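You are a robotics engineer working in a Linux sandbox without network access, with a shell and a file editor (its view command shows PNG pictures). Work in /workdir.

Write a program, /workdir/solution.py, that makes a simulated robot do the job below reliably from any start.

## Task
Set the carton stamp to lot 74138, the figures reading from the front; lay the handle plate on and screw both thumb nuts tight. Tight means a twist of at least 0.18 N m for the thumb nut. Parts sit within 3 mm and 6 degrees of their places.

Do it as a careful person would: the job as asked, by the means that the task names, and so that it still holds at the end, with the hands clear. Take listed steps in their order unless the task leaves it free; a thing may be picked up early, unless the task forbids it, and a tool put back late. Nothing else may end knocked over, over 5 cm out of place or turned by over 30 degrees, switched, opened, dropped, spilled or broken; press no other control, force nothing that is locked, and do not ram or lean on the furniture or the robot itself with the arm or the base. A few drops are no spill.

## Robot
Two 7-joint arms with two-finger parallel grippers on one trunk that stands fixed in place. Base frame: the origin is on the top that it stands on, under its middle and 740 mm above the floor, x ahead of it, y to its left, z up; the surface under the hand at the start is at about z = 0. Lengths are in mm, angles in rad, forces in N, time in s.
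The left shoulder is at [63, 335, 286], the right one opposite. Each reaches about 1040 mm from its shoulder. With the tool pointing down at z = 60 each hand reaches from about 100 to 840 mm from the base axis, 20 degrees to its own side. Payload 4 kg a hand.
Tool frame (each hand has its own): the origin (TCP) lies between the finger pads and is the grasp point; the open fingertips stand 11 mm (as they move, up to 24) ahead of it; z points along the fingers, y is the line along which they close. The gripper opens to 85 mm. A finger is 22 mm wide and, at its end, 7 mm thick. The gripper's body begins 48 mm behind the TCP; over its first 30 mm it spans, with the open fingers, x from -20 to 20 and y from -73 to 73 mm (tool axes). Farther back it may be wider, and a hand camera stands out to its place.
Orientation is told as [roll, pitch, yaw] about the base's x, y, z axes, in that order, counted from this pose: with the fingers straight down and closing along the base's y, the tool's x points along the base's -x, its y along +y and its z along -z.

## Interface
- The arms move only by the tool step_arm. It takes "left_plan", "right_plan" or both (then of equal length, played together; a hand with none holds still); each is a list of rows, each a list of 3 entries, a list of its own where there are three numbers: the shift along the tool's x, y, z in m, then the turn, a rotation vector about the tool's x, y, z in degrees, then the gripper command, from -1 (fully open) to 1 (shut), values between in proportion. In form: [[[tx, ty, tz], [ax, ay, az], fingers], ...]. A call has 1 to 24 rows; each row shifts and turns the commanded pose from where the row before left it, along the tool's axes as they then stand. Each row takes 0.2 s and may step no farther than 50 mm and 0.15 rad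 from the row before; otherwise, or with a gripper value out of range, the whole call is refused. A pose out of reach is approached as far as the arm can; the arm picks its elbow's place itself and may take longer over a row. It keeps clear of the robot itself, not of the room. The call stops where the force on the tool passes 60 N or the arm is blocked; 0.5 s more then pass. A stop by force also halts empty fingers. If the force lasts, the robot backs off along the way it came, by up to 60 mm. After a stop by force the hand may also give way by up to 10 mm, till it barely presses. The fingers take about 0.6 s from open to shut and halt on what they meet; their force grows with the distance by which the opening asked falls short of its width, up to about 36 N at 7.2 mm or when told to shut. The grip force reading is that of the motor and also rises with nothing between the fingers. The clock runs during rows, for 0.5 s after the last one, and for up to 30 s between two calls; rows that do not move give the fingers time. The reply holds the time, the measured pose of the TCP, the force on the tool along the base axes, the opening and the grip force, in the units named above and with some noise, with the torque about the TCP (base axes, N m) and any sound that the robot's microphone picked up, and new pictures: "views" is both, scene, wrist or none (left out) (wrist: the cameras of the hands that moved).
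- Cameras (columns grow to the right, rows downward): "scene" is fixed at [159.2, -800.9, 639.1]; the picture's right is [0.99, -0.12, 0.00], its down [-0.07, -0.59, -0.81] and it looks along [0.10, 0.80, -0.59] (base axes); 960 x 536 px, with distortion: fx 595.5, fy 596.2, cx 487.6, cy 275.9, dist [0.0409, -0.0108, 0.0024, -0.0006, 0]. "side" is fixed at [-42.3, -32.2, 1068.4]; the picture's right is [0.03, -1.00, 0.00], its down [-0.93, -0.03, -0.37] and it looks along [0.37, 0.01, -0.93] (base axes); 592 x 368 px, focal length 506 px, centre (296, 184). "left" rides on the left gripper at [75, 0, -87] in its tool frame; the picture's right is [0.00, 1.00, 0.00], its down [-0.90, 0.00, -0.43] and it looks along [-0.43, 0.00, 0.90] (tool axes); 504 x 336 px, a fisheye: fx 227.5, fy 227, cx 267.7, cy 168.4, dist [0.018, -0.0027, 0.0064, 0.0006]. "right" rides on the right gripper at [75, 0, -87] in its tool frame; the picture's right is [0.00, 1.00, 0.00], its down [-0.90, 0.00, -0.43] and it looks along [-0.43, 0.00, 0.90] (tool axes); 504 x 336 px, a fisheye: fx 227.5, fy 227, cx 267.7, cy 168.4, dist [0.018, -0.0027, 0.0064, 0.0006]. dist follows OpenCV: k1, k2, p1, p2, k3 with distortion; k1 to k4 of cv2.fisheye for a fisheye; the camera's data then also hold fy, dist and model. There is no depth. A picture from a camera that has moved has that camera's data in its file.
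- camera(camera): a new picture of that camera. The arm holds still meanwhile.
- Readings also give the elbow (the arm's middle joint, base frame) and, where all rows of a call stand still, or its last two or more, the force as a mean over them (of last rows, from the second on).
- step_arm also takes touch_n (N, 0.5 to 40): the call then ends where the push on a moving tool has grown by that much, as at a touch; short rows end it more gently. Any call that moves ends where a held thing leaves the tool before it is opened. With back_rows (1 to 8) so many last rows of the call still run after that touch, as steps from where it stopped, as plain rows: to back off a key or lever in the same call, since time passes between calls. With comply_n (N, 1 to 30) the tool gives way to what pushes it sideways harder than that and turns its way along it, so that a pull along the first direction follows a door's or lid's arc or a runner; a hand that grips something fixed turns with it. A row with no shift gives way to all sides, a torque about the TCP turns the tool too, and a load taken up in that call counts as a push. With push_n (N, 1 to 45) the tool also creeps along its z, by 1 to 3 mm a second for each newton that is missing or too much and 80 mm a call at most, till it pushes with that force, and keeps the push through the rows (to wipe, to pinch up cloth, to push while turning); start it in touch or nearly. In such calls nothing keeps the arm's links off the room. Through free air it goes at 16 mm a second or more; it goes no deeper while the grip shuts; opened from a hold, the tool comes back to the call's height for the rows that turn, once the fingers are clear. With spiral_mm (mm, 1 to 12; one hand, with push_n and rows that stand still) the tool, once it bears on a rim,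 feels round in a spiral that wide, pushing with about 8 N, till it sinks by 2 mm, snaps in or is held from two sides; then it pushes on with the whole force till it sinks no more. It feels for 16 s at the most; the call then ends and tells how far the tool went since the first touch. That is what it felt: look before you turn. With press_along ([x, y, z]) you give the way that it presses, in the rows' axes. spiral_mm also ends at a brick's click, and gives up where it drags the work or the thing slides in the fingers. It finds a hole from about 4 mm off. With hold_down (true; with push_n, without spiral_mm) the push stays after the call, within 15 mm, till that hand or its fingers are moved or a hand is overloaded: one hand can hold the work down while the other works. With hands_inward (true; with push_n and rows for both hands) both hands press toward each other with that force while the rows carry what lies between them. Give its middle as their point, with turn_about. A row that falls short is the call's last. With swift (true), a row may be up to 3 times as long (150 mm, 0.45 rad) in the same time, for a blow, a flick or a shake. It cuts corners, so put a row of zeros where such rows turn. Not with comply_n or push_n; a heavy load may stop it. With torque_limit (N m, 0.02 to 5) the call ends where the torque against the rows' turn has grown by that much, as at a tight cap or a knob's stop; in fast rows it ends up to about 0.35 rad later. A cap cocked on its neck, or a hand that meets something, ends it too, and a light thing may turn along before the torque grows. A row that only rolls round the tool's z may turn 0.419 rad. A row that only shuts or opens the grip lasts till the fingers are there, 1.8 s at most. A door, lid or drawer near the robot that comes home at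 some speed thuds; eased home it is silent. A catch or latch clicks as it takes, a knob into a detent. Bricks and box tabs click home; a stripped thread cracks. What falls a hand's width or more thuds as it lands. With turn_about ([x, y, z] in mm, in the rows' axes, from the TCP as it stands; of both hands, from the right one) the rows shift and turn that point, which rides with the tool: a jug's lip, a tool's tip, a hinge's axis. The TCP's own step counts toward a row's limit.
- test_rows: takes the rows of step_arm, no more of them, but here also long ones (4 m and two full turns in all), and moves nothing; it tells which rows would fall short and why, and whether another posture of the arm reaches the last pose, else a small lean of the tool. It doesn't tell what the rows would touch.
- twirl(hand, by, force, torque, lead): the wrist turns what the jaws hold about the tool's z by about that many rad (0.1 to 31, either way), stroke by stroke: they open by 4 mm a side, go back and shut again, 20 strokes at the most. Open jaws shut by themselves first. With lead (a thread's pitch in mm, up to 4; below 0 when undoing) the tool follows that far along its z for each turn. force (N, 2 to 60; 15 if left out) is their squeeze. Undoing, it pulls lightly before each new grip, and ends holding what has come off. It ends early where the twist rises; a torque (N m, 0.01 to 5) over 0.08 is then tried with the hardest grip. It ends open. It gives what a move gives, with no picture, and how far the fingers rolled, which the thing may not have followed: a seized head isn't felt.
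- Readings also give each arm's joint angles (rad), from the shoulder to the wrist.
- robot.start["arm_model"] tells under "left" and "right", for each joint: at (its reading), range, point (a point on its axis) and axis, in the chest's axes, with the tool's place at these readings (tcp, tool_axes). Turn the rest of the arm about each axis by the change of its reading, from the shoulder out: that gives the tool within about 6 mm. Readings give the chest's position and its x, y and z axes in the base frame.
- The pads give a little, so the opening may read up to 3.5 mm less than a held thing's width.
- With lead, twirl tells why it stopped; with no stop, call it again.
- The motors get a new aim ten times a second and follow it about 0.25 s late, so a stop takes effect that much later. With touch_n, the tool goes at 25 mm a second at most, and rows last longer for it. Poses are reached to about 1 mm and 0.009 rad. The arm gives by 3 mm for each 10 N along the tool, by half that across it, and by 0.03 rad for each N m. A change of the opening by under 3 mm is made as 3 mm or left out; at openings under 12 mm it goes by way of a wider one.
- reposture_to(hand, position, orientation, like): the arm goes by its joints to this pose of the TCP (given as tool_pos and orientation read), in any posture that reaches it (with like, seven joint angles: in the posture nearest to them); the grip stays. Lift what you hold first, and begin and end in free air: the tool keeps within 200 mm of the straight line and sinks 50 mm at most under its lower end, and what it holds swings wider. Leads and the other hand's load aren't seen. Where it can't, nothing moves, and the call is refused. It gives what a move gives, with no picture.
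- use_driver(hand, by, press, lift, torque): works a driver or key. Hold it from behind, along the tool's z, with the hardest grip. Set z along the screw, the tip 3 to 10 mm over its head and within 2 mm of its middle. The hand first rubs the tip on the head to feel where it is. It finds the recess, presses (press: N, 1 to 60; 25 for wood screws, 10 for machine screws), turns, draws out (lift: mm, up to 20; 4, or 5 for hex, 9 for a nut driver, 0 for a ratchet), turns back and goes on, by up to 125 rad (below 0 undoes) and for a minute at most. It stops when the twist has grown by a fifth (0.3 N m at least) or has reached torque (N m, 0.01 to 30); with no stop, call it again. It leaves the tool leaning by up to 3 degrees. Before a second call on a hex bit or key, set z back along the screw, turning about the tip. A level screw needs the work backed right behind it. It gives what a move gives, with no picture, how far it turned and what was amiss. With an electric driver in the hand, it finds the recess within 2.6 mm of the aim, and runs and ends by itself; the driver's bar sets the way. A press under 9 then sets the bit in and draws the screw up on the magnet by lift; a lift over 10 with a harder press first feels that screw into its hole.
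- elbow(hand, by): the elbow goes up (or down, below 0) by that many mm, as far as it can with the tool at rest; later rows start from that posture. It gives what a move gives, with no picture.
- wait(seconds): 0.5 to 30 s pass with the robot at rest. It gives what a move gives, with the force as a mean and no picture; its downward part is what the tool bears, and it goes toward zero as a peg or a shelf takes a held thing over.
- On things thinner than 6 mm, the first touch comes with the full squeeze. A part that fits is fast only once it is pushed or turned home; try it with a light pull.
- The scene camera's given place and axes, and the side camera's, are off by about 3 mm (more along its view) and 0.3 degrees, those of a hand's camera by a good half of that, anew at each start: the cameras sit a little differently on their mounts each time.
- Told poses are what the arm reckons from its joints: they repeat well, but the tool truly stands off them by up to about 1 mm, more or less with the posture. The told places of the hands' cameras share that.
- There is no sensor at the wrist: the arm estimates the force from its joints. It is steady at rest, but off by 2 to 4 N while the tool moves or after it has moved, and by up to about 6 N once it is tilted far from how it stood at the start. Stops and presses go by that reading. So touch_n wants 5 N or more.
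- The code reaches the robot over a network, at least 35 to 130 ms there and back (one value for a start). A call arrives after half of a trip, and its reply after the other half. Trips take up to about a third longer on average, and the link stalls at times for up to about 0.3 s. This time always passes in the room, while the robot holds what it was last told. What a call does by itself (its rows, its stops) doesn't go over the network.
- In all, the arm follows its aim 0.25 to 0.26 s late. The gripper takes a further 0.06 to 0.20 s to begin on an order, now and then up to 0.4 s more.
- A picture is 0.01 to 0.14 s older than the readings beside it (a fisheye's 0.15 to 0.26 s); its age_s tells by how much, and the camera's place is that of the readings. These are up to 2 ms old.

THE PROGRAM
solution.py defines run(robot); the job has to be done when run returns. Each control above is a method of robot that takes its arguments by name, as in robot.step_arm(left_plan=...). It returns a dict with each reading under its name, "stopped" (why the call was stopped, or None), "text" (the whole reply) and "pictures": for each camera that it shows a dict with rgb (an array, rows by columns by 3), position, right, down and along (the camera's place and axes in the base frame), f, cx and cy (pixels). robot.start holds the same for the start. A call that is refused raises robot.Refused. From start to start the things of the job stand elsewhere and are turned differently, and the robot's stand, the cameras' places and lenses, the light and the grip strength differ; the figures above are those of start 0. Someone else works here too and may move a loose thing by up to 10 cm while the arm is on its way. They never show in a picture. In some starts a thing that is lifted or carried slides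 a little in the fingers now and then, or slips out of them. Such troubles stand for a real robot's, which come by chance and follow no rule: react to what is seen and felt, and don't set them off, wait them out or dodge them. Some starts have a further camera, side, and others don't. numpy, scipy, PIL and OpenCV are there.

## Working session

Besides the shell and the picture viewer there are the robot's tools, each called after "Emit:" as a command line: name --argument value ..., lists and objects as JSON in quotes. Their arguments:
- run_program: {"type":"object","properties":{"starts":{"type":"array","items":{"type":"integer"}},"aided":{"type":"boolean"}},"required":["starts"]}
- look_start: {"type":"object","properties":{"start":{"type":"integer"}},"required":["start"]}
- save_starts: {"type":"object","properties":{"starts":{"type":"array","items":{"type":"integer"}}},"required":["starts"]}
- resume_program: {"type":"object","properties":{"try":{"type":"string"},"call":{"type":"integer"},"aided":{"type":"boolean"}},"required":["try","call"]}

Start 0 reads:
time: 0.0
left_tool_pos: [523.7, 344.8, 265.1]
left_orientation: [0.001, 0.0, 0.0]
left_contact_force: [0.0, 0.0, 0.0]
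left_ft_torque: [0.0, 0.0, 0.0]
left_finger_gap: 85.3
left_grasp_force: 0.0
left_joint angles: [0.49, 0.476, 0.812, 1.504, -0.351, 1.309, -2.786]
left_elbow: [237.0, 243.9, 658.2]
right_tool_pos: [444.8, -117.6, 286.1]
right_orientation: [0.0, -0.002, 0.0]
right_contact_force: [0.0, 0.0, 0.0]
right_ft_torque: [0.0, 0.0, 0.0]
right_finger_gap: 85.3
right_grasp_force: 0.1
right_joint angles: [0.094, 0.396, -0.595, 1.506, 0.227, 1.309, 2.429]
right_elbow: [218.9, -320.9, 675.9]
chest position: [-0.1, -0.0, 285.7]
chest axes: [[1.0, 0.0004, 0.0], [-0.0004, 1.0, 0.0], [0.0, 0.0, 1.0]]
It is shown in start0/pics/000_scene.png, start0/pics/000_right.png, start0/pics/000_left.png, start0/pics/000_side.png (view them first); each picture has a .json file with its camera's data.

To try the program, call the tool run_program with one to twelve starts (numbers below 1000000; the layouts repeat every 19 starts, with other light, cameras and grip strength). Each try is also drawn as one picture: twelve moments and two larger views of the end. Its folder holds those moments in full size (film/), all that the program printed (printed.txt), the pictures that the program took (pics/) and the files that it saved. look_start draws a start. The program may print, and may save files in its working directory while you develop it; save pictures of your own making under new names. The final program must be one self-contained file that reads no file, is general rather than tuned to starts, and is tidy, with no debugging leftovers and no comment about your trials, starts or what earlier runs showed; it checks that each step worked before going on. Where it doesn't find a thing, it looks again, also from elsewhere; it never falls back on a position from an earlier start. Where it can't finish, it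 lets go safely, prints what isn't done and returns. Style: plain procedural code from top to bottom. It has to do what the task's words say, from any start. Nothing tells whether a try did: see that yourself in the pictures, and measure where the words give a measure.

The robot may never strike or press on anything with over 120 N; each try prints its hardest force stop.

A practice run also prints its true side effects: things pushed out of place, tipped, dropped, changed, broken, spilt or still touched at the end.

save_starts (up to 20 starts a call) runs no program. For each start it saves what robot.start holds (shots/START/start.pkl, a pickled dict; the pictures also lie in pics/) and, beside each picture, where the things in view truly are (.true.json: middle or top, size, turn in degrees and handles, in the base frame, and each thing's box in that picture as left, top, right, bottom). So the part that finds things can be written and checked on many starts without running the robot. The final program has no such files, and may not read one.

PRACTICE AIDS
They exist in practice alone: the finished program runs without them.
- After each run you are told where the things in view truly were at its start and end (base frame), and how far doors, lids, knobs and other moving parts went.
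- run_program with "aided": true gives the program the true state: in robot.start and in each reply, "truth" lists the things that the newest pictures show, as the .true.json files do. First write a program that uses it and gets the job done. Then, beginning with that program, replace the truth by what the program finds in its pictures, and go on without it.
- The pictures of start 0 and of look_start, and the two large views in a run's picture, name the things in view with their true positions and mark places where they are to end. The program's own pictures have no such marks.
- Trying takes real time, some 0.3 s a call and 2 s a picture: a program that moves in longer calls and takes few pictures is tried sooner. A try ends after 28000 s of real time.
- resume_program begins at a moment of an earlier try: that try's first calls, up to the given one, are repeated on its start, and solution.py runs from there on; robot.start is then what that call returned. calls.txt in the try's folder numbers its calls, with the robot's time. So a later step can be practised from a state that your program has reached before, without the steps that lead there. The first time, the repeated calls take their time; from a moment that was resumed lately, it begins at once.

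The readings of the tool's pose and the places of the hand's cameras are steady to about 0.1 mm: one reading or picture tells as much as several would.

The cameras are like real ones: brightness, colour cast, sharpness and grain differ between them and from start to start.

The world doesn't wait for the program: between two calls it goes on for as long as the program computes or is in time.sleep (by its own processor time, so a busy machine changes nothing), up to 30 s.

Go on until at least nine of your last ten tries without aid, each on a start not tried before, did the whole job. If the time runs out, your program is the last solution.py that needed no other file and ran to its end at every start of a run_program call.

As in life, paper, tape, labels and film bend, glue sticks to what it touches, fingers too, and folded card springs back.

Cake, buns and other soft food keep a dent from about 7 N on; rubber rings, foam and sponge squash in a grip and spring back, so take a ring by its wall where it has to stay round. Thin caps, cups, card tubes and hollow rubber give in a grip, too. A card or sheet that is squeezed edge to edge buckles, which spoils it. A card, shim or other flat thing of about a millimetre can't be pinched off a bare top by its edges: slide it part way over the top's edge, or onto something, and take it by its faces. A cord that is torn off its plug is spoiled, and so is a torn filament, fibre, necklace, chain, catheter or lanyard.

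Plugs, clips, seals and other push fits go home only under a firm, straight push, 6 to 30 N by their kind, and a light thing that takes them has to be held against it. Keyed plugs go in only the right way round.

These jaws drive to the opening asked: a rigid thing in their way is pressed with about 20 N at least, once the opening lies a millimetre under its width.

```bash
cd /workdir; ls -laR . | head -50; cat start0/pics/*.json
```

```text
.:
total 16
drwxr-xr-x  4 agent agent 4096 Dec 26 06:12 .
drwxr-xr-x 22 root  root  4096 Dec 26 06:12 ..
drwxr-xr-x  2 agent agent 4096 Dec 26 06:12 pics
drwxr-xr-x  3 agent agent 4096 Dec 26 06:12 start0

./pics:
total 8
drwxr-xr-x 2 agent agent 4096 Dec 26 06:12 .
drwxr-xr-x 4 agent agent 4096 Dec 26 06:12 ..

./start0:
total 12
drwxr-xr-x 3 agent agent 4096 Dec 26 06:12 .
drwxr-xr-x 4 agent agent 4096 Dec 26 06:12 ..
drwxr-xr-x 2 agent agent 4096 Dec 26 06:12 pics

./start0/pics:
total 1432
drwxr-xr-x 2 agent agent   4096 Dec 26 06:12 .
drwxr-xr-x 3 agent agent   4096 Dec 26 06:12 ..
-rw-r--r-- 1 agent agent    266 Jan  1  1970 000_left.json
-rw-r--r-- 1 agent agent 217921 Jan  1  1970 000_left.png
-rw-r--r-- 1 agent agent    266 Jan  1  1970 000_right.json
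-rw-r--r-- 1 agent agent 243774 Jan  1  1970 000_right.png
-rw-r--r-- 1 agent agent    274 Jan  1  1970 000_scene.json
-rw-r--r-- 1 agent agent 617753 Jan  1  1970 000_scene.png
-rw-r--r-- 1 agent agent    195 Jan  1  1970 000_side.json
-rw-r--r-- 1 agent agent 352795 Jan  1  1970 000_side.png
{"position": [448.4, 344.7, 352.0], "right": [-0.002, 1.0, 0.0017], "down": [0.9022, 0.0011, 0.4315], "along": [0.4315, 0.0024, -0.9022], "f": 227.5, "cx": 267.7, "cy": 168.4, "fy": 227.0, "dist": [0.018, -0.0027, 0.0064, 0.0006], "model": "fisheye", "age_s": 0.231}{"position": [370.9, -117.8, 373.4], "right": [-0.0028, 1.0, -0.0013], "down": [0.9019, 0.0031, 0.4321], "along": [0.4321, 0.0, -0.9019], "f": 227.5, "cx": 267.7, "cy": 168.4, "fy": 227.0, "dist": [0.018, -0.0027, 0.0064, 0.0006], "model": "fisheye", "age_s": 0.186}{"position": [159.2, -800.9, 639.1], "right": [0.9925, -0.1225, 0.0], "down": [-0.0726, -0.5886, -0.8052], "along": [0.0986, 0.7991, -0.593], "f": 595.5, "cx": 487.6, "cy": 275.9, "fy": 596.2, "dist": [0.0409, -0.0108, 0.0024, -0.0006, 0], "model": "radial", "age_s": 0.034}{"position": [-42.3, -32.2, 1068.4], "right": [0.0348, -0.9994, 0.0], "down": [-0.9267, -0.0322, -0.3745], "along": [0.3743, 0.013, -0.9272], "f": 505.5, "cx": 296.0, "cy": 184.0, "age_s": 0.074}
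```

View /workdir/start0/pics/000_scene.png

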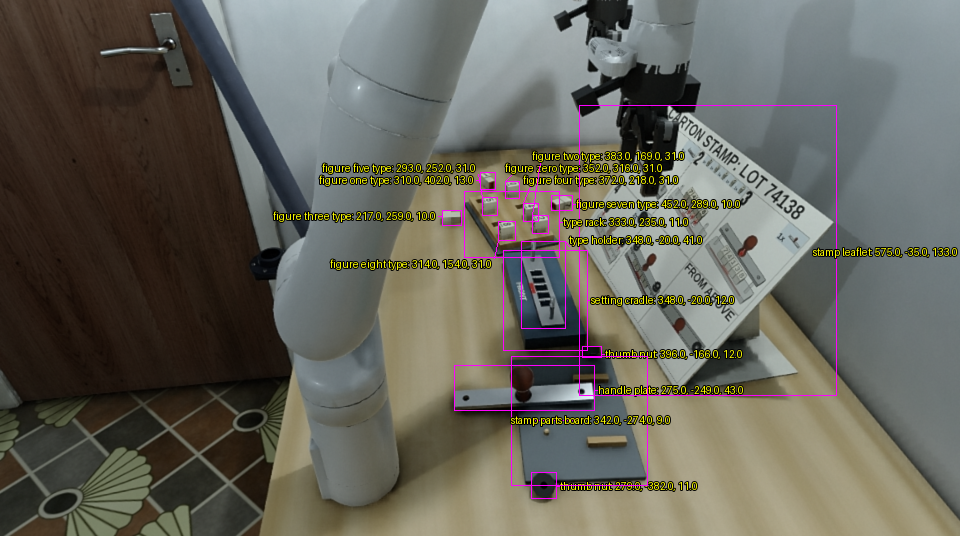

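View /workdir/start0/pics/000_right.png

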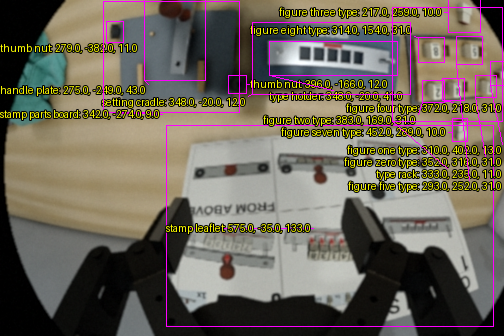

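View /workdir/start0/pics/000_left.png

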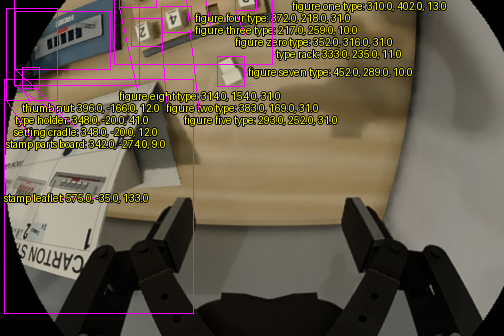

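View /workdir/start0/pics/000_side.png

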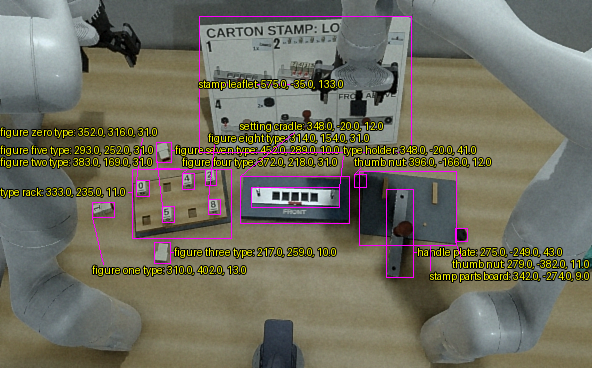

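Emit:
save_starts --starts '[0,1,2,3,4,5,6,7,8,9,10,11,12,13,14,15,16,17,18]'

```text
shots/0: start.pkl, pics/000_scene.true.json, pics/000_right.true.json, pics/000_left.true.json, pics/000_side.true.json
shots/1: start.pkl, pics/000_scene.true.json, pics/000_right.true.json, pics/000_left.true.json, pics/000_side.true.json
shots/2: start.pkl, pics/000_scene.true.json, pics/000_right.true.json, pics/000_left.true.json, pics/000_side.true.json
shots/3: start.pkl, pics/000_scene.true.json, pics/000_right.true.json, pics/000_left.true.json, pics/000_side.true.json
shots/4: start.pkl, pics/000_scene.true.json, pics/000_right.true.json, pics/000_left.true.json, pics/000_side.true.json
shots/5: start.pkl, pics/000_scene.true.json, pics/000_right.true.json, pics/000_left.true.json, pics/000_side.true.json
shots/6: start.pkl, pics/000_scene.true.json, pics/000_right.true.json, pics/000_left.true.json, pics/000_side.true.json
shots/7: start.pkl, pics/000_scene.true.json, pics/000_right.true.json, pics/000_left.true.json, pics/000_side.true.json
shots/8: start.pkl, pics/000_scene.true.json, pics/000_right.true.json, pics/000_left.true.json, pics/000_side.true.json
shots/9: start.pkl, pics/000_scene.true.json, pics/000_right.true.json, pics/000_left.true.json, pics/000_side.true.json
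shots/10: start.pkl, pics/000_scene.true.json, pics/000_right.true.json, pics/000_left.true.json, pics/000_side.true.json
shots/11: start.pkl, pics/000_scene.true.json, pics/000_right.true.json, pics/000_left.true.json, pics/000_side.true.json
shots/12: start.pkl, pics/000_scene.true.json, pics/000_right.true.json, pics/000_left.true.json, pics/000_side.true.json
shots/13: start.pkl, pics/000_scene.true.json, pics/000_right.true.json, pics/000_left.true.json, pics/000_side.true.json
shots/14: start.pkl, pics/000_scene.true.json, pics/000_right.true.json, pics/000_left.true.json, pics/000_side.true.json
shots/15: start.pkl, pics/000_scene.true.json, pics/000_right.true.json, pics/000_left.true.json, pics/000_side.true.json
shots/16: start.pkl, pics/000_scene.true.json, pics/000_right.true.json, pics/000_left.true.json, pics/000_side.true.json
shots/17: start.pkl, pics/000_scene.true.json, pics/000_right.true.json, pics/000_left.true.json, pics/000_side.true.json
shots/18: start.pkl, pics/000_scene.true.json, pics/000_right.true.json, pics/000_left.true.json, pics/000_side.true.json
```

```bash
cd /workdir; ls shots shots/0 shots/0/pics; cat shots/0/pics/*scene.true.json; nproc; free -g; python3 -c "import cv2, scipy, numpy, sys; print(cv2.__version__, scipy.__version__, numpy.__version__, sys.version)"; pip list 2>/dev/null
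```

```text
shots:
0
1
10
11
12
13
14
15
16
17
18
2
3
4
5
6
7
8
9

shots/0:
pics
start.pkl

shots/0/pics:
000_left.json
000_left.png
000_left.true.json
000_right.json
000_right.png
000_right.true.json
000_scene.json
000_scene.png
000_scene.true.json
000_side.json
000_side.png
000_side.true.json
{"time_s": 0.0, "things": [{"name": "figure seven type", "centre": [452.0, 289.0, 10.0], "size": [20.0, 26.0, 39.0], "yaw": 23.0, "tilt": 90, "foot_top_z": [0.0, 20.0], "box": [551, 195, 572, 210]}, {"name": "figure four type", "centre": [372.0, 218.0, 31.0], "size": [20.0, 26.0, 39.0], "yaw": -78.0, "tilt": 0, "foot_top_z": [11.0, 50.0], "box": [523, 203, 538, 221]}, {"name": "figure one type", "centre": [310.0, 402.0, 13.0], "size": [20.0, 26.0, 39.0], "yaw": 21.0, "tilt": 90, "foot_top_z": [0.0, 26.0], "box": [480, 172, 495, 189]}, {"name": "figure three type", "centre": [217.0, 259.0, 10.0], "size": [20.0, 26.0, 39.0], "yaw": 177.0, "tilt": 90, "foot_top_z": [0.0, 20.0], "box": [442, 210, 461, 225]}, {"name": "figure eight type", "centre": [314.0, 154.0, 31.0], "size": [20.0, 26.0, 39.0], "yaw": -78.0, "tilt": 0, "foot_top_z": [11.0, 50.0], "box": [498, 221, 515, 240]}, {"name": "handle plate", "centre": [275.0, -249.0, 43.0], "size": [192.0, 32.0, 64.0], "yaw": 172.0, "tilt": 11, "foot_top_z": [0.0, 86.0], "box": [454, 365, 594, 410]}, {"name": "thumb nut", "centre": [279.0, -382.0, 11.0], "size": [28.0, 28.0, 15.0], "yaw": -65.0, "tilt": 42, "foot_top_z": [-7.0, 29.0], "box": [531, 472, 556, 498]}, {"name": "thumb nut", "centre": [396.0, -166.0, 12.0], "size": [28.0, 28.0, 15.0], "yaw": -125.0, "tilt": 46, "foot_top_z": [-7.0, 30.0], "box": [582, 346, 601, 357]}, {"name": "stamp leaflet", "centre": [575.0, -35.0, 133.0], "size": [420.0, 193.0, 265.0], "yaw": -85.0, "tilt":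 0, "foot_top_z": [0.0, 265.0], "box": [579, 105, 836, 395]}, {"name": "figure zero type", "centre": [352.0, 316.0, 31.0], "size": [20.0, 26.0, 39.0], "yaw": -78.0, "tilt": 0, "foot_top_z": [11.0, 50.0], "box": [505, 181, 519, 198]}, {"name": "type holder", "centre": [348.0, -20.0, 41.0], "size": [192.0, 36.0, 57.0], "yaw": -90.0, "tilt": 0, "foot_top_z": [12.0, 69.0], "box": [521, 241, 565, 328]}, {"name": "setting cradle", "centre": [348.0, -20.0, 12.0], "size": [236.0, 96.0, 23.0], "yaw": -90.0, "tilt": 0, "foot_top_z": [0.0, 23.0], "box": [503, 250, 587, 350]}, {"name": "figure two type", "centre": [383.0, 169.0, 31.0], "size": [20.0, 26.0, 39.0], "yaw": -78.0, "tilt": 0, "foot_top_z": [11.0, 50.0], "box": [532, 215, 548, 233]}, {"name": "type rack", "centre": [333.0, 235.0, 11.0], "size": [210.0, 130.0, 22.0], "yaw": -78.0, "tilt": 0, "foot_top_z": [0.0, 22.0], "box": [464, 191, 559, 257]}, {"name": "stamp parts board", "centre": [342.0, -274.0, 9.0], "size": [210.0, 150.0, 18.0], "yaw": -95.0, "tilt": 0, "foot_top_z": [0.0, 18.0], "box": [511, 356, 647, 485]}, {"name": "figure five type", "centre": [293.0, 252.0, 31.0], "size": [20.0, 26.0, 39.0], "yaw": -78.0, "tilt": 0, "foot_top_z": [11.0, 50.0], "box": [482, 197, 497, 215]}]}2
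               total        used        free      shared  buff/cache   available
Mem:               3           0           3           0           0           3
Swap:              0           0           0
4.12.0 1.16.1 2.3.5 3.13.15 (main, Aug  5 2026, 12:25:43) [GCC 15.3.0]
```

```bash
cd /workdir; cat > show_truth.py <<'E'
import json,glob,pickle,sys
for s in range(19):
    T={}
    for f in glob.glob(f'shots/{s}/pics/*.true.json'):
        for t in json.load(open(f))['things']:
            T[(t['name'],tuple(t['centre']))]=t
    st=pickle.load(open(f'shots/{s}/start.pkl','rb'))
    print('==',s,list(st['pictures']),st['left_tool_pos'],st['right_tool_pos'],st['chest position'])
    for k in sorted(T):
        t=T[k]
        if t['name'].startswith('figure') and t['tilt']==0 and t['name'].split()[1] not in 'seven four one three eight': continue
        print('  ',t['name'],t['centre'],t['size'] if not t['name'].startswith('figure') else '',t['yaw'],t['tilt'],t['foot_top_z'],{a:b for a,b in t.items() if a not in ('name','centre','size','yaw','tilt','foot_top_z','box')} or '')
E
python3 show_truth.py; python3 -c "
import pickle
st=pickle.load(open('/workdir/shots/0/start.pkl','rb'))
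for k,v in st.items():
    if k!='pictures': print(k,v)
"
```

```text
== 0 ['scene', 'right', 'left', 'side'] [523.7, 344.8, 265.1] [444.8, -117.6, 286.1] [-0.1, -0.0, 285.7]
   figure eight type [314.0, 154.0, 31.0]  -78.0 0 [11.0, 50.0] 
   figure four type [372.0, 218.0, 31.0]  -78.0 0 [11.0, 50.0] 
   figure one type [310.0, 402.0, 13.0]  21.0 90 [0.0, 26.0] 
   figure seven type [452.0, 289.0, 10.0]  23.0 90 [0.0, 20.0] 
   figure three type [217.0, 259.0, 10.0]  177.0 90 [0.0, 20.0] 
   handle plate [275.0, -249.0, 43.0] [192.0, 32.0, 64.0] 172.0 11 [0.0, 86.0] 
   setting cradle [348.0, -20.0, 12.0] [236.0, 96.0, 23.0] -90.0 0 [0.0, 23.0] 
   stamp leaflet [575.0, -35.0, 133.0] [420.0, 193.0, 265.0] -85.0 0 [0.0, 265.0] 
   stamp parts board [342.0, -274.0, 9.0] [210.0, 150.0, 18.0] -95.0 0 [0.0, 18.0] 
   thumb nut [279.0, -382.0, 11.0] [28.0, 28.0, 15.0] -65.0 42 [-7.0, 29.0] 
   thumb nut [396.0, -166.0, 12.0] [28.0, 28.0, 15.0] -125.0 46 [-7.0, 30.0] 
   type holder [348.0, -20.0, 41.0] [192.0, 36.0, 57.0] -90.0 0 [12.0, 69.0] 
   type rack [333.0, 235.0, 11.0] [210.0, 130.0, 22.0] -78.0 0 [0.0, 22.0] 
== 1 ['scene', 'right', 'left', 'side'] [383.6, 254.6, 304.9] [430.2, -161.8, 256.0] [0.1, -0.0, 285.9]
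   figure eight type [248.0, 110.0, 31.0]  -90.0 0 [11.0, 50.0] 
   figure four type [318.0, 160.0, 31.0]  -90.0 0 [11.0, 50.0] 
   figure one type [134.0, 154.0, 20.0]  -100.0 180 [0.0, 39.0] 
   figure seven type [332.0, 325.0, 10.0]  65.0 90 [0.0, 20.0] 
   figure three type [374.0, 178.0, 10.0]  129.0 90 [0.0, 20.0] 
   handle plate [252.0, -410.0, 40.0] [192.0, 32.0, 64.0] 161.0 0 [8.0, 72.0] 
   setting cradle [298.0, -70.0, 12.0] [236.0, 96.0, 23.0] -90.0 0 [0.0, 23.0] 
   stamp leaflet [509.0, -136.0, 133.0] [420.0, 193.0, 265.0] -89.0 0 [0.0, 265.0] 
   stamp parts board [293.0, -323.0, 9.0] [210.0, 150.0, 18.0] -102.0 0 [0.0, 18.0] 
   thumb nut [226.0, -278.0, 16.0] [28.0, 28.0, 15.0] -74.0 0 [8.0, 23.0] 
   thumb nut [361.0, -306.0, 16.0] [28.0, 28.0, 15.0] 115.0 0 [8.0, 23.0] 
   type holder [298.0, -70.0, 41.0] [192.0, 36.0, 57.0] -90.0 0 [12.0, 69.0] 
   type rack [283.0, 185.0, 11.0] [210.0, 130.0, 22.0] -90.0 0 [0.0, 22.0] 
== 2 ['scene', 'right', 'left', 'side'] [401.1, 481.7, 285.4] [376.5, 5.7, 316.3] [0.2, -0.0, 285.9]
   figure eight type [297.0, 111.0, 10.0]  0.0 90 [0.0, 20.0] 
   figure four type [268.0, 210.0, 31.0]  -90.0 0 [11.0, 50.0] 
   figure one type [201.0, 430.0, 20.0]  -11.0 180 [0.0, 39.0] 
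   figure seven type [268.0, 260.0, 31.0]  -90.0 0 [11.0, 50.0] 
   figure three type [198.0, 210.0, 31.0]  -90.0 0 [11.0, 50.0] 
   handle plate [230.0, -191.0, 23.0] [192.0, 32.0, 64.0] -16.0 86 [5.0, 41.0] 
   setting cradle [248.0, -20.0, 12.0] [236.0, 96.0, 23.0] -90.0 0 [0.0, 23.0] 
   stamp leaflet [486.0, 85.0, 133.0] [420.0, 193.0, 265.0] -91.0 0 [0.0, 265.0] 
   stamp parts board [266.0, -276.0, 9.0] [210.0, 150.0, 18.0] -97.0 0 [0.0, 18.0] 
   thumb nut [251.0, -388.0, 11.0] [28.0, 28.0, 15.0] -126.0 41 [-6.0, 29.0] 
   thumb nut [275.0, -178.0, 16.0] [28.0, 28.0, 15.0] -87.0 0 [8.0, 23.0] 
   type holder [248.0, -20.0, 41.0] [192.0, 36.0, 57.0] -90.0 0 [12.0, 69.0] 
   type rack [233.0, 235.0, 11.0] [210.0, 130.0, 22.0] -90.0 0 [0.0, 22.0] 
== 3 ['scene', 'right', 'left', 'side'] [401.9, 224.0, 334.7] [450.8, -92.5, 270.1] [-0.1, 0.1, 285.7]
   figure eight type [248.0, 110.0, 31.0]  -90.0 0 [11.0, 50.0] 
   figure four type [205.0, 263.0, 20.0]  173.0 0 [0.0, 39.0] 
   figure one type [374.0, 75.0, 10.0]  -127.0 85 [-2.0, 21.0] 
   figure seven type [303.0, 338.0, 10.0]  102.0 90 [0.0, 20.0] 
   figure three type [248.0, 160.0, 31.0]  -90.0 0 [11.0, 50.0] 
   handle plate [335.0, -351.0, 50.0] [192.0, 32.0, 64.0] -96.0 0 [18.0, 82.0] 
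   setting cradle [298.0, -70.0, 12.0] [236.0, 96.0, 23.0] -90.0 0 [0.0, 23.0] 
   stamp leaflet [509.0, -99.0, 133.0] [420.0, 193.0, 265.0] -87.0 0 [0.0, 265.0] 
   stamp parts board [300.0, -347.0, 9.0] [210.0, 150.0, 18.0] -96.0 0 [0.0, 18.0] 
   thumb nut [226.0, -261.0, 11.0] [28.0, 28.0, 15.0] -35.0 42 [-7.0, 29.0] 
   thumb nut [228.0, -433.0, 16.0] [28.0, 28.0, 15.0] -98.0 0 [8.0, 23.0] 
   type holder [298.0, -70.0, 41.0] [192.0, 36.0, 57.0] -90.0 0 [12.0, 69.0] 
   type rack [283.0, 185.0, 11.0] [210.0, 130.0, 22.0] -90.0 0 [0.0, 22.0] 
== 4 ['scene', 'right', 'left', 'side'] [467.7, 388.7, 285.7] [374.1, -36.6, 318.2] [0.0, -0.1, 285.8]
   figure eight type [203.0, 113.0, 20.0]  90.0 37 [-2.0, 41.0] 
   figure four type [268.0, 210.0, 31.0]  -90.0 0 [11.0, 50.0] 
   figure one type [143.0, 312.0, 13.0]  -75.0 90 [0.0, 26.0] 
   figure seven type [268.0, 260.0, 31.0]  -90.0 0 [11.0, 50.0] 
   figure three type [328.0, 152.0, 10.0]  70.0 90 [0.0, 20.0] 
   handle plate [331.0, -442.0, 17.0] [192.0, 32.0, 64.0] 58.0 96 [-9.0, 44.0] 
   setting cradle [248.0, -20.0, 12.0] [236.0, 96.0, 23.0] -90.0 0 [0.0, 23.0] 
   stamp leaflet [496.0, -85.0, 133.0] [420.0, 193.0, 265.0] -97.0 0 [0.0, 265.0] 
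   stamp parts board [248.0, -313.0, 9.0] [210.0, 150.0, 18.0] -88.0 0 [0.0, 18.0] 
   thumb nut [181.0, -378.0, 16.0] [28.0, 28.0, 15.0] 21.0 0 [8.0, 23.0] 
   thumb nut [219.0, -253.0, 16.0] [28.0, 28.0, 15.0] 78.0 0 [8.0, 23.0] 
   type holder [248.0, -20.0, 41.0] [192.0, 36.0, 57.0] -90.0 0 [12.0, 69.0] 
   type rack [233.0, 235.0, 11.0] [210.0, 130.0, 22.0] -90.0 0 [0.0, 22.0] 
== 5 ['scene', 'right', 'left', 'side'] [440.1, 317.9, 303.3] [456.3, -55.6, 271.7] [0.1, 0.0, 285.9]
   figure eight type [152.0, 119.0, 10.0]  168.0 90 [0.0, 20.0] 
   figure four type [360.0, 106.0, 20.0]  6.0 0 [0.0, 39.0] 
   figure one type [234.0, 355.0, 13.0]  -11.0 90 [0.0, 26.0] 
   figure seven type [318.0, 210.0, 31.0]  -90.0 0 [11.0, 50.0] 
   figure three type [388.0, 130.0, 13.0]  -79.0 81 [-3.0, 28.0] 
   handle plate [328.0, -382.0, 48.0] [192.0, 32.0, 64.0] 109.0 10 [0.0, 97.0] 
   setting cradle [298.0, -70.0, 12.0] [236.0, 96.0, 23.0] -90.0 0 [0.0, 23.0] 
   stamp leaflet [513.0, 61.0, 133.0] [420.0, 193.0, 265.0] -95.0 0 [0.0, 265.0] 
   stamp parts board [287.0, -310.0, 9.0] [210.0, 150.0, 18.0] -90.0 0 [0.0, 18.0] 
   thumb nut [246.0, -313.0, 16.0] [28.0, 28.0, 15.0] -59.0 0 [8.0, 23.0] 
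   thumb nut [255.0, -372.0, 16.0] [28.0, 28.0, 15.0] -172.0 0 [8.0, 23.0] 
   type holder [298.0, -70.0, 41.0] [192.0, 36.0, 57.0] -90.0 0 [12.0, 69.0] 
   type rack [283.0, 185.0, 11.0] [210.0, 130.0, 22.0] -90.0 0 [0.0, 22.0] 
== 6 ['scene', 'right', 'left', 'side'] [488.0, 237.7, 257.4] [440.9, -130.1, 316.9] [-0.1, -0.1, 285.9]
   figure eight type [298.0, 110.0, 31.0]  -90.0 0 [11.0, 50.0] 
   figure four type [461.0, 150.0, 10.0]  76.0 90 [0.0, 20.0] 
   figure one type [298.0, 260.0, 31.0]  -90.0 0 [11.0, 50.0] 
   figure seven type [478.0, 196.0, 20.0]  -77.0 180 [0.0, 39.0] 
   figure three type [223.0, 270.0, 10.0]  -34.0 90 [0.0, 20.0] 
   handle plate [255.0, -480.0, 15.0] [192.0, 32.0, 64.0] -179.0 86 [-3.0, 33.0] 
   setting cradle [348.0, -70.0, 12.0] [236.0, 96.0, 23.0] -90.0 0 [0.0, 23.0] 
   stamp leaflet [589.0, -54.0, 133.0] [420.0, 193.0, 265.0] -85.0 0 [0.0, 265.0] 
   stamp parts board [338.0, -321.0, 9.0] [210.0, 150.0, 18.0] -91.0 0 [0.0, 18.0] 
   thumb nut [294.0, -237.0, 16.0] [28.0, 28.0, 15.0] -171.0 0 [8.0, 23.0] 
   thumb nut [333.0, -362.0, 16.0] [28.0, 28.0, 15.0] -145.0 0 [8.0, 23.0] 
   type holder [348.0, -70.0, 41.0] [192.0, 36.0, 57.0] -90.0 0 [12.0, 69.0] 
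   type rack [333.0, 185.0, 11.0] [210.0, 130.0, 22.0] -90.0 0 [0.0, 22.0] 
== 7 ['scene', 'right', 'left', 'side'] [450.8, 540.6, 279.9] [374.4, 35.7, 337.7] [-0.0, 0.0, 285.9]
   figure eight type [208.0, 163.0, 10.0]  -171.0 90 [0.0, 20.0] 
   figure four type [481.0, 255.0, 20.0]  -90.0 180 [0.0, 39.0] 
   figure one type [298.0, 360.0, 31.0]  -90.0 0 [11.0, 50.0] 
   figure seven type [368.0, 310.0, 31.0]  -90.0 0 [11.0, 50.0] 
   figure three type [208.0, 243.0, 10.0]  -163.0 90 [0.0, 20.0] 
   handle plate [406.0, -255.0, 50.0] [192.0, 32.0, 64.0] -89.0 0 [18.0, 82.0] 
   setting cradle [348.0, 30.0, 12.0] [236.0, 96.0, 23.0] -90.0 0 [0.0, 23.0] 
   stamp leaflet [581.0, 33.0, 133.0] [420.0, 193.0, 265.0] -85.0 0 [0.0, 265.0] 
   stamp parts board [371.0, -255.0, 9.0] [210.0, 150.0, 18.0] -89.0 0 [0.0, 18.0] 
   thumb nut [249.0, -318.0, 8.0] [28.0, 28.0, 15.0] 101.0 0 [0.0, 15.0] 
   thumb nut [297.0, -188.0, 16.0] [28.0, 28.0, 15.0] 91.0 0 [8.0, 23.0] 
   type holder [348.0, 30.0, 41.0] [192.0, 36.0, 57.0] -90.0 0 [12.0, 69.0] 
   type rack [333.0, 285.0, 11.0] [210.0, 130.0, 22.0] -90.0 0 [0.0, 22.0] 
== 8 ['scene', 'right', 'left', 'side'] [518.7, 392.0, 277.8] [445.4, -114.9, 332.2] [-0.1, -0.2, 285.6]
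   figure eight type [302.0, 111.0, 31.0]  -88.0 0 [11.0, 50.0] 
   figure four type [371.0, 163.0, 31.0]  -88.0 0 [11.0, 50.0] 
   figure one type [293.0, 336.0, 10.0]  85.0 90 [0.0, 20.0] 
   figure seven type [369.0, 213.0, 31.0]  -88.0 0 [11.0, 50.0] 
   figure three type [301.0, 161.0, 31.0]  -88.0 0 [11.0, 50.0] 
   handle plate [287.0, -409.0, 40.0] [192.0, 32.0, 64.0] 162.0 0 [8.0, 72.0] 
   setting cradle [348.0, -70.0, 12.0] [236.0, 96.0, 23.0] -90.0 0 [0.0, 23.0] 
   stamp leaflet [616.0, -97.0, 133.0] [420.0, 193.0, 265.0] -94.0 0 [0.0, 265.0] 
   stamp parts board [332.0, -346.0, 9.0] [210.0, 150.0, 18.0] -105.0 0 [0.0, 18.0] 
   thumb nut [328.0, -279.0, 16.0] [28.0, 28.0, 15.0] 88.0 0 [8.0, 23.0] 
   thumb nut [420.0, -272.0, 16.0] [28.0, 28.0, 15.0] 71.0 0 [8.0, 23.0] 
   type holder [348.0, -70.0, 41.0] [192.0, 36.0, 57.0] -90.0 0 [12.0, 69.0] 
   type rack [335.0, 187.0, 11.0] [210.0, 130.0, 22.0] -88.0 0 [0.0, 22.0] 
== 9 ['scene', 'right', 'left', 'side'] [404.6, 479.5, 275.5] [376.0, -7.2, 290.3] [-0.1, 0.1, 285.7]
   figure eight type [249.0, 160.0, 31.0]  -88.0 0 [11.0, 50.0] 
   figure four type [412.0, 246.0, 13.0]  -86.0 90 [0.0, 26.0] 
   figure one type [244.0, 309.0, 31.0]  -88.0 0 [11.0, 50.0] 
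   figure seven type [204.0, 302.0, 13.0]  1.0 81 [-3.0, 28.0] 
   figure three type [248.0, 209.0, 31.0]  -88.0 0 [11.0, 50.0] 
   handle plate [332.0, -353.0, 50.0] [192.0, 32.0, 64.0] 86.0 0 [18.0, 82.0] 
   setting cradle [298.0, -20.0, 12.0] [236.0, 96.0, 23.0] -90.0 0 [0.0, 23.0] 
   stamp leaflet [550.0, -96.0, 133.0] [420.0, 193.0, 265.0] -81.0 0 [0.0, 265.0] 
   stamp parts board [307.0, -311.0, 9.0] [210.0, 150.0, 18.0] -85.0 0 [0.0, 18.0] 
   thumb nut [257.0, -253.0, 16.0] [28.0, 28.0, 15.0] -92.0 0 [8.0, 23.0] 
   thumb nut [365.0, -208.0, 16.0] [28.0, 28.0, 15.0] 3.0 0 [8.0, 23.0] 
   type holder [298.0, -20.0, 41.0] [192.0, 36.0, 57.0] -90.0 0 [12.0, 69.0] 
   type rack [282.0, 236.0, 11.0] [210.0, 130.0, 22.0] -88.0 0 [0.0, 22.0] 
== 10 ['scene', 'right', 'left', 'side'] [536.5, 84.8, 295.1] [458.7, -291.7, 308.0] [0.1, 0.1, 285.8]
   figure eight type [198.0, 10.0, 31.0]  -90.0 0 [11.0, 50.0] 
   figure four type [112.0, 135.0, 13.0]  81.0 90 [0.0, 26.0] 
   figure one type [255.0, 205.0, 20.0]  68.0 0 [0.0, 39.0] 
   figure seven type [278.0, -37.0, 20.0]  90.0 37 [-2.0, 41.0] 
   figure three type [198.0, 60.0, 31.0]  -90.0 0 [11.0, 50.0] 
   handle plate [300.0, -489.0, 40.0] [192.0, 32.0, 64.0] -124.0 0 [8.0, 72.0] 
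   setting cradle [248.0, -170.0, 12.0] [236.0, 96.0, 23.0] -90.0 0 [0.0, 23.0] 
   stamp leaflet [507.0, -166.0, 133.0] [420.0, 193.0, 265.0] -94.0 0 [0.0, 265.0] 
   stamp parts board [229.0, -420.0, 9.0] [210.0, 150.0, 18.0] -86.0 0 [0.0, 18.0] 
   thumb nut [147.0, -528.0, 8.0] [28.0, 28.0, 15.0] -108.0 0 [0.0, 15.0] 
   thumb nut [345.0, -302.0, 8.0] [28.0, 28.0, 15.0] -144.0 0 [0.0, 15.0] 
   type holder [248.0, -170.0, 41.0] [192.0, 36.0, 57.0] -90.0 0 [12.0, 69.0] 
   type rack [233.0, 85.0, 11.0] [210.0, 130.0, 22.0] -90.0 0 [0.0, 22.0] 
== 11 ['scene', 'right', 'left', 'side'] [406.8, 361.1, 323.5] [375.2, 22.6, 287.8] [0.2, -0.0, 285.7]
   figure eight type [248.0, 210.0, 31.0]  -90.0 0 [11.0, 50.0] 
   figure four type [318.0, 260.0, 31.0]  -90.0 0 [11.0, 50.0] 
   figure one type [248.0, 360.0, 31.0]  -90.0 0 [11.0, 50.0] 
   figure seven type [318.0, 310.0, 31.0]  -90.0 0 [11.0, 50.0] 
   figure three type [248.0, 260.0, 31.0]  -90.0 0 [11.0, 50.0] 
   handle plate [345.0, -217.0, 23.0] [192.0, 32.0, 64.0] -1.0 86 [5.0, 41.0] 
   setting cradle [298.0, 30.0, 12.0] [236.0, 96.0, 23.0] -90.0 0 [0.0, 23.0] 
   stamp leaflet [551.0, 111.0, 133.0] [420.0, 193.0, 265.0] -91.0 0 [0.0, 265.0] 
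   stamp parts board [288.0, -225.0, 9.0] [210.0, 150.0, 18.0] -90.0 0 [0.0, 18.0] 
   thumb nut [272.0, -318.0, 16.0] [28.0, 28.0, 15.0] 55.0 0 [8.0, 23.0] 
   thumb nut [374.0, -156.0, 9.0] [28.0, 28.0, 15.0] -44.0 13 [-3.0, 21.0] 
   type holder [298.0, 30.0, 41.0] [192.0, 36.0, 57.0] -90.0 0 [12.0, 69.0] 
   type rack [283.0, 285.0, 11.0] [210.0, 130.0, 22.0] -90.0 0 [0.0, 22.0] 
== 12 ['scene', 'right', 'left', 'side'] [434.4, 405.2, 269.0] [376.2, 10.3, 307.4] [-0.1, -0.0, 285.9]
   figure eight type [198.0, 160.0, 31.0]  -90.0 0 [11.0, 50.0] 
   figure four type [311.0, 159.0, 20.0]  -49.0 0 [0.0, 39.0] 
   figure one type [302.0, 350.0, 20.0]  -14.0 0 [0.0, 39.0] 
   figure seven type [334.0, 238.0, 10.0]  135.0 90 [0.0, 20.0] 
   figure three type [180.0, 407.0, 13.0]  2.0 90 [0.0, 26.0] 
   handle plate [196.0, -403.0, 40.0] [192.0, 32.0, 64.0] -69.0 0 [8.0, 72.0] 
   setting cradle [248.0, -20.0, 12.0] [236.0, 96.0, 23.0] -90.0 0 [0.0, 23.0] 
   stamp leaflet [479.0, 88.0, 133.0] [420.0, 193.0, 265.0] -82.0 0 [0.0, 265.0] 
   thumb nut [266.0, -196.0, 13.0] [28.0, 28.0, 15.0] -106.0 48 [-4.0, 29.0] 
   thumb nut [318.0, -260.0, 16.0] [28.0, 28.0, 15.0] 108.0 0 [8.0, 23.0] 
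   type holder [248.0, -20.0, 41.0] [192.0, 36.0, 57.0] -90.0 0 [12.0, 69.0] 
   type rack [233.0, 235.0, 11.0] [210.0, 130.0, 22.0] -90.0 0 [0.0, 22.0] 
== 13 ['scene', 'right', 'left', 'side'] [431.2, 545.0, 362.6] [372.0, 54.5, 299.5] [0.3, 0.0, 285.7]
   figure eight type [169.0, 182.0, 10.0]  170.0 90 [0.0, 20.0] 
   figure four type [318.0, 260.0, 31.0]  -90.0 0 [11.0, 50.0] 
   figure one type [191.0, 393.0, 10.0]  169.0 90 [0.0, 20.0] 
   figure seven type [318.0, 310.0, 31.0]  -90.0 0 [11.0, 50.0] 
   figure three type [248.0, 260.0, 31.0]  -90.0 0 [11.0, 50.0] 
   handle plate [338.0, -341.0, 48.0] [192.0, 32.0, 64.0] -110.0 10 [0.0, 96.0] 
   setting cradle [298.0, 30.0, 12.0] [236.0, 96.0, 23.0] -90.0 0 [0.0, 23.0] 
   stamp leaflet [552.0, 91.0, 133.0] [420.0, 193.0, 265.0] -88.0 0 [0.0, 265.0] 
   stamp parts board [309.0, -261.0, 9.0] [210.0, 150.0, 18.0] -99.0 0 [0.0, 18.0] 
   thumb nut [241.0, -279.0, 16.0] [28.0, 28.0, 15.0] -156.0 0 [8.0, 23.0] 
   thumb nut [262.0, -232.0, 16.0] [28.0, 28.0, 15.0] -102.0 0 [8.0, 23.0] 
   type holder [298.0, 30.0, 41.0] [192.0, 36.0, 57.0] -90.0 0 [12.0, 69.0] 
   type rack [283.0, 285.0, 11.0] [210.0, 130.0, 22.0] -90.0 0 [0.0, 22.0] 
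== 14 ['scene', 'right', 'left', 'side'] [420.4, 186.7, 337.7] [429.7, -164.2, 296.8] [-0.0, 0.0, 285.9]
   figure eight type [213.0, 209.0, 10.0]  4.0 90 [0.0, 20.0] 
   figure four type [327.0, 21.0, 20.0]  -85.0 0 [0.0, 39.0] 
   figure one type [401.0, 325.0, 20.0]  -179.0 180 [0.0, 39.0] 
   figure seven type [368.0, 160.0, 31.0]  -90.0 0 [11.0, 50.0] 
   figure three type [298.0, 110.0, 31.0]  -90.0 0 [11.0, 50.0] 
   handle plate [302.0, -342.0, 40.0] [192.0, 32.0, 64.0] -173.0 0 [8.0, 72.0] 
   setting cradle [348.0, -120.0, 12.0] [236.0, 96.0, 23.0] -90.0 0 [0.0, 23.0] 
   stamp leaflet [588.0, -7.0, 133.0] [420.0, 193.0, 265.0] -82.0 0 [0.0, 265.0] 
   stamp parts board [342.0, -417.0, 9.0] [210.0, 150.0, 18.0] -98.0 0 [0.0, 18.0] 
   thumb nut [254.0, -436.0, 10.0] [28.0, 28.0, 15.0] -40.0 34 [-6.0, 27.0] 
   thumb nut [428.0, -283.0, 8.0] [28.0, 28.0, 15.0] 117.0 0 [0.0, 15.0] 
   type holder [348.0, -120.0, 41.0] [192.0, 36.0, 57.0] -90.0 0 [12.0, 69.0] 
   type rack [333.0, 135.0, 11.0] [210.0, 130.0, 22.0] -90.0 0 [0.0, 22.0] 
== 15 ['scene', 'right', 'left', 'side'] [459.0, 23.7, 362.4] [351.6, -297.1, 353.6] [0.1, -0.1, 285.9]
   figure eight type [198.0, 10.0, 31.0]  -90.0 0 [11.0, 50.0] 
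   figure four type [268.0, 60.0, 31.0]  -90.0 0 [11.0, 50.0] 
   figure one type [181.0, 221.0, 10.0]  -60.0 90 [0.0, 20.0] 
   figure seven type [215.0, -37.0, 19.0]  -90.0 37 [-2.0, 41.0] 
   figure three type [198.0, 60.0, 31.0]  -90.0 0 [11.0, 50.0] 
   handle plate [309.0, -545.0, 46.0] [192.0, 32.0, 64.0] 115.0 9 [0.0, 91.0] 
   setting cradle [248.0, -170.0, 12.0] [236.0, 96.0, 23.0] -90.0 0 [0.0, 23.0] 
   stamp leaflet [468.0, -62.0, 133.0] [420.0, 193.0, 265.0] -87.0 0 [0.0, 265.0] 
   stamp parts board [259.0, -446.0, 9.0] [210.0, 150.0, 18.0] -99.0 0 [0.0, 18.0] 
   thumb nut [149.0, -507.0, 8.0] [28.0, 28.0, 15.0] -13.0 0 [0.0, 15.0] 
   thumb nut [287.0, -374.0, 16.0] [28.0, 28.0, 15.0] -107.0 0 [8.0, 23.0] 
   type holder [248.0, -170.0, 41.0] [192.0, 36.0, 57.0] -90.0 0 [12.0, 69.0] 
   type rack [233.0, 85.0, 11.0] [210.0, 130.0, 22.0] -90.0 0 [0.0, 22.0] 
== 16 ['scene', 'right', 'left', 'side'] [508.9, 487.4, 252.4] [373.5, -42.0, 291.0] [0.0, -0.0, 285.7]
   figure eight type [198.0, 160.0, 31.0]  -90.0 0 [11.0, 50.0] 
   figure four type [353.0, 191.0, 10.0]  174.0 90 [0.0, 20.0] 
   figure one type [198.0, 310.0, 31.0]  -90.0 0 [11.0, 50.0] 
   figure seven type [268.0, 260.0, 31.0]  -90.0 0 [11.0, 50.0] 
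   figure three type [198.0, 210.0, 31.0]  -90.0 0 [11.0, 50.0] 
   handle plate [280.0, -265.0, 50.0] [192.0, 32.0, 64.0] -81.0 0 [18.0, 82.0] 
   setting cradle [248.0, -20.0, 12.0] [236.0, 96.0, 23.0] -90.0 0 [0.0, 23.0] 
   stamp leaflet [505.0, 57.0, 133.0] [420.0, 193.0, 265.0] -94.0 0 [0.0, 265.0] 
   stamp parts board [246.0, -271.0, 9.0] [210.0, 150.0, 18.0] -81.0 0 [0.0, 18.0] 
   thumb nut [186.0, -271.0, 16.0] [28.0, 28.0, 15.0] 26.0 0 [8.0, 23.0] 
   thumb nut [206.0, -349.0, 16.0] [28.0, 28.0, 15.0] -42.0 0 [8.0, 23.0] 
   type holder [248.0, -20.0, 41.0] [192.0, 36.0, 57.0] -90.0 0 [12.0, 69.0] 
   type rack [233.0, 235.0, 11.0] [210.0, 130.0, 22.0] -90.0 0 [0.0, 22.0] 
== 17 ['scene', 'right', 'left', 'side'] [381.2, 498.5, 330.8] [375.7, -16.7, 264.2] [0.1, -0.1, 285.7]
   figure eight type [294.0, 227.0, 31.0]  -95.0 0 [11.0, 50.0] 
   figure four type [443.0, 275.0, 10.0]  147.0 90 [0.0, 20.0] 
   figure one type [308.0, 376.0, 31.0]  -95.0 0 [11.0, 50.0] 
   figure seven type [373.0, 320.0, 31.0]  -95.0 0 [11.0, 50.0] 
   figure three type [299.0, 276.0, 31.0]  -95.0 0 [11.0, 50.0] 
   handle plate [392.0, -307.0, 50.0] [192.0, 32.0, 64.0] -91.0 0 [18.0, 82.0] 
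   setting cradle [348.0, 30.0, 12.0] [236.0, 96.0, 23.0] -90.0 0 [0.0, 23.0] 
   stamp leaflet [573.0, 137.0, 133.0] [420.0, 193.0, 265.0] -86.0 0 [0.0, 265.0] 
   stamp parts board [341.0, -261.0, 9.0] [210.0, 150.0, 18.0] -93.0 0 [0.0, 18.0] 
   thumb nut [348.0, -168.0, 16.0] [28.0, 28.0, 15.0] -95.0 0 [8.0, 23.0] 
   thumb nut [414.0, -163.0, 16.0] [28.0, 28.0, 15.0] 162.0 0 [8.0, 23.0] 
   type holder [348.0, 30.0, 41.0] [192.0, 36.0, 57.0] -90.0 0 [12.0, 69.0] 
   type rack [336.0, 298.0, 11.0] [210.0, 130.0, 22.0] -95.0 0 [0.0, 22.0] 
== 18 ['scene', 'right', 'left', 'side'] [479.0, 256.3, 284.0] [433.6, -152.9, 301.7] [-0.0, -0.0, 285.9]
   figure eight type [252.0, 106.0, 31.0]  -89.0 0 [11.0, 50.0] 
   figure four type [149.0, 241.0, 10.0]  168.0 90 [0.0, 20.0] 
   figure one type [266.0, 354.0, 10.0]  73.0 90 [0.0, 20.0] 
   figure seven type [320.0, 207.0, 31.0]  -89.0 0 [11.0, 50.0] 
   figure three type [251.0, 156.0, 31.0]  -89.0 0 [11.0, 50.0] 
   handle plate [324.0, -415.0, 50.0] [192.0, 32.0, 64.0] 79.0 0 [18.0, 82.0] 
   setting cradle [298.0, -70.0, 12.0] [236.0, 96.0, 23.0] -90.0 0 [0.0, 23.0] 
   stamp leaflet [532.0, -7.0, 133.0] [420.0, 193.0, 265.0] -101.0 0 [0.0, 265.0] 
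   stamp parts board [303.0, -373.0, 9.0] [210.0, 150.0, 18.0] -97.0 0 [0.0, 18.0] 
   thumb nut [201.0, -409.0, 8.0] [28.0, 28.0, 15.0] -177.0 0 [0.0, 15.0] 
   thumb nut [267.0, -316.0, 16.0] [28.0, 28.0, 15.0] -156.0 0 [8.0, 23.0] 
   type holder [298.0, -70.0, 41.0] [192.0, 36.0, 57.0] -90.0 0 [12.0, 69.0] 
   type rack [285.0, 181.0, 11.0] [210.0, 130.0, 22.0] -89.0 0 [0.0, 22.0] 
stopped None
text time: 0.0
left_tool_pos: [523.7, 344.8, 265.1]
left_orientation: [0.001, 0.0, 0.0]
left_contact_force: [0.0, 0.0, 0.0]
left_ft_torque: [0.0, 0.0, 0.0]
left_finger_gap: 85.3
left_grasp_force: 0.0
left_joint angles: [0.49, 0.476, 0.812, 1.504, -0.351, 1.309, -2.786]
left_elbow: [237.0, 243.9, 658.2]
right_tool_pos: [444.8, -117.6, 286.1]
right_orientation: [0.0, -0.002, 0.0]
right_contact_force: [0.0, 0.0, 0.0]
right_ft_torque: [0.0, 0.0, 0.0]
right_finger_gap: 85.3
right_grasp_force: 0.1
right_joint angles: [0.094, 0.396, -0.595, 1.506, 0.227, 1.309, 2.429]
right_elbow: [218.9, -320.9, 675.9]
chest position: [-0.1, -0.0, 285.7]
chest axes: [[1.0, 0.0004, 0.0], [-0.0004, 1.0, 0.0], [0.0, 0.0, 1.0]]
time 0.0
left_tool_pos [523.7, 344.8, 265.1]
left_orientation [0.001, 0.0, 0.0]
left_contact_force [0.0, 0.0, 0.0]
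left_ft_torque [0.0, 0.0, 0.0]
left_finger_gap 85.3
left_grasp_force 0.0
left_joint angles [0.49, 0.476, 0.812, 1.504, -0.351, 1.309, -2.786]
left_elbow [237.0, 243.9, 658.2]
right_tool_pos [444.8, -117.6, 286.1]
right_orientation [0.0, -0.002, 0.0]
right_contact_force [0.0, 0.0, 0.0]
right_ft_torque [0.0, 0.0, 0.0]
right_finger_gap 85.3
right_grasp_force 0.1
right_joint angles [0.094, 0.396, -0.595, 1.506, 0.227, 1.309, 2.429]
right_elbow [218.9, -320.9, 675.9]
chest position [-0.1, -0.0, 285.7]
chest axes [[1.0, 0.0004, 0.0], [-0.0004, 1.0, 0.0], [0.0, 0.0, 1.0]]
arm_model {'left': {'at': [0.49009, 0.477, 0.81245, 1.50517, -0.35011, 1.30987, -2.78502], 'range': [[-3.05433, 3.05433], [-2.19911, 2.19911], [-3.05433, 3.05433], [0.03491, 2.53073], [-3.05433, 3.05433], [-2.04204, 2.04204], [-3.05433, 3.05433]], 'point': [[60.0, 330.0, -128.3], [62.5, 334.7, 0.0], [150.7, 294.9, 186.9], [237.5, 243.6, 371.7], [427.8, 308.3, 316.1], [523.8, 343.9, 288.9], [523.9, 344.1, 121.4]], 'axis': [[0.0, 0.0, -1.0], [0.4707, 0.8823, 0.0], [0.4051, -0.2161, 0.8884], [-0.2453, 0.9104, 0.3333], [0.9054, 0.338, -0.2568], [-0.3493, 0.937, 0.0019], [0.0005, 0.0022, -1.0]], 'slides': [False, False, False, False, False, False, False], 'tcp': [524.0, 344.4, -20.6], 'tool_axes': [[-1.0, -0.0001, -0.0005], [-0.0001, 1.0, 0.0022], [0.0005, 0.0022, -1.0]]}, 'right': {'at': [0.09477, 0.39532, -0.59551, 1.50622, 0.22689, 1.30847, 2.4288], 'range': [[-3.05433, 3.05433], [-2.19911, 2.19911], [-3.05433, 3.05433], [0.03491, 2.53073], [-3.05433, 3.05433], [-2.04204, 2.04204], [-3.05433, 3.05433]], 'point': [[60.0, -330.0, -128.3], [60.5, -335.4, 0.0], [141.8, -334.0, 194.2], [218.7, -321.4, 389.7], [367.2, -184.8, 337.2], [444.5, -117.7, 309.8], [444.6, -117.7, 142.3]], 'axis': [[0.0, 0.0, 1.0], [-0.0947,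 0.9955, 0.0], [-0.3834, -0.0365, -0.9228], [-0.5937, 0.7752, 0.216], [-0.7308, -0.6318, 0.2586], [-0.6543, 0.7563, -0.0014], [-0.0015, 0.0005, 1.0]], 'slides': [False, False, False, False, False, False, False], 'tcp': [444.8, -117.8, 0.3], 'tool_axes': [[-1.0, -0.0005, -0.0015], [-0.0005, 1.0, -0.0005], [0.0015, -0.0005, -1.0]]}}
```

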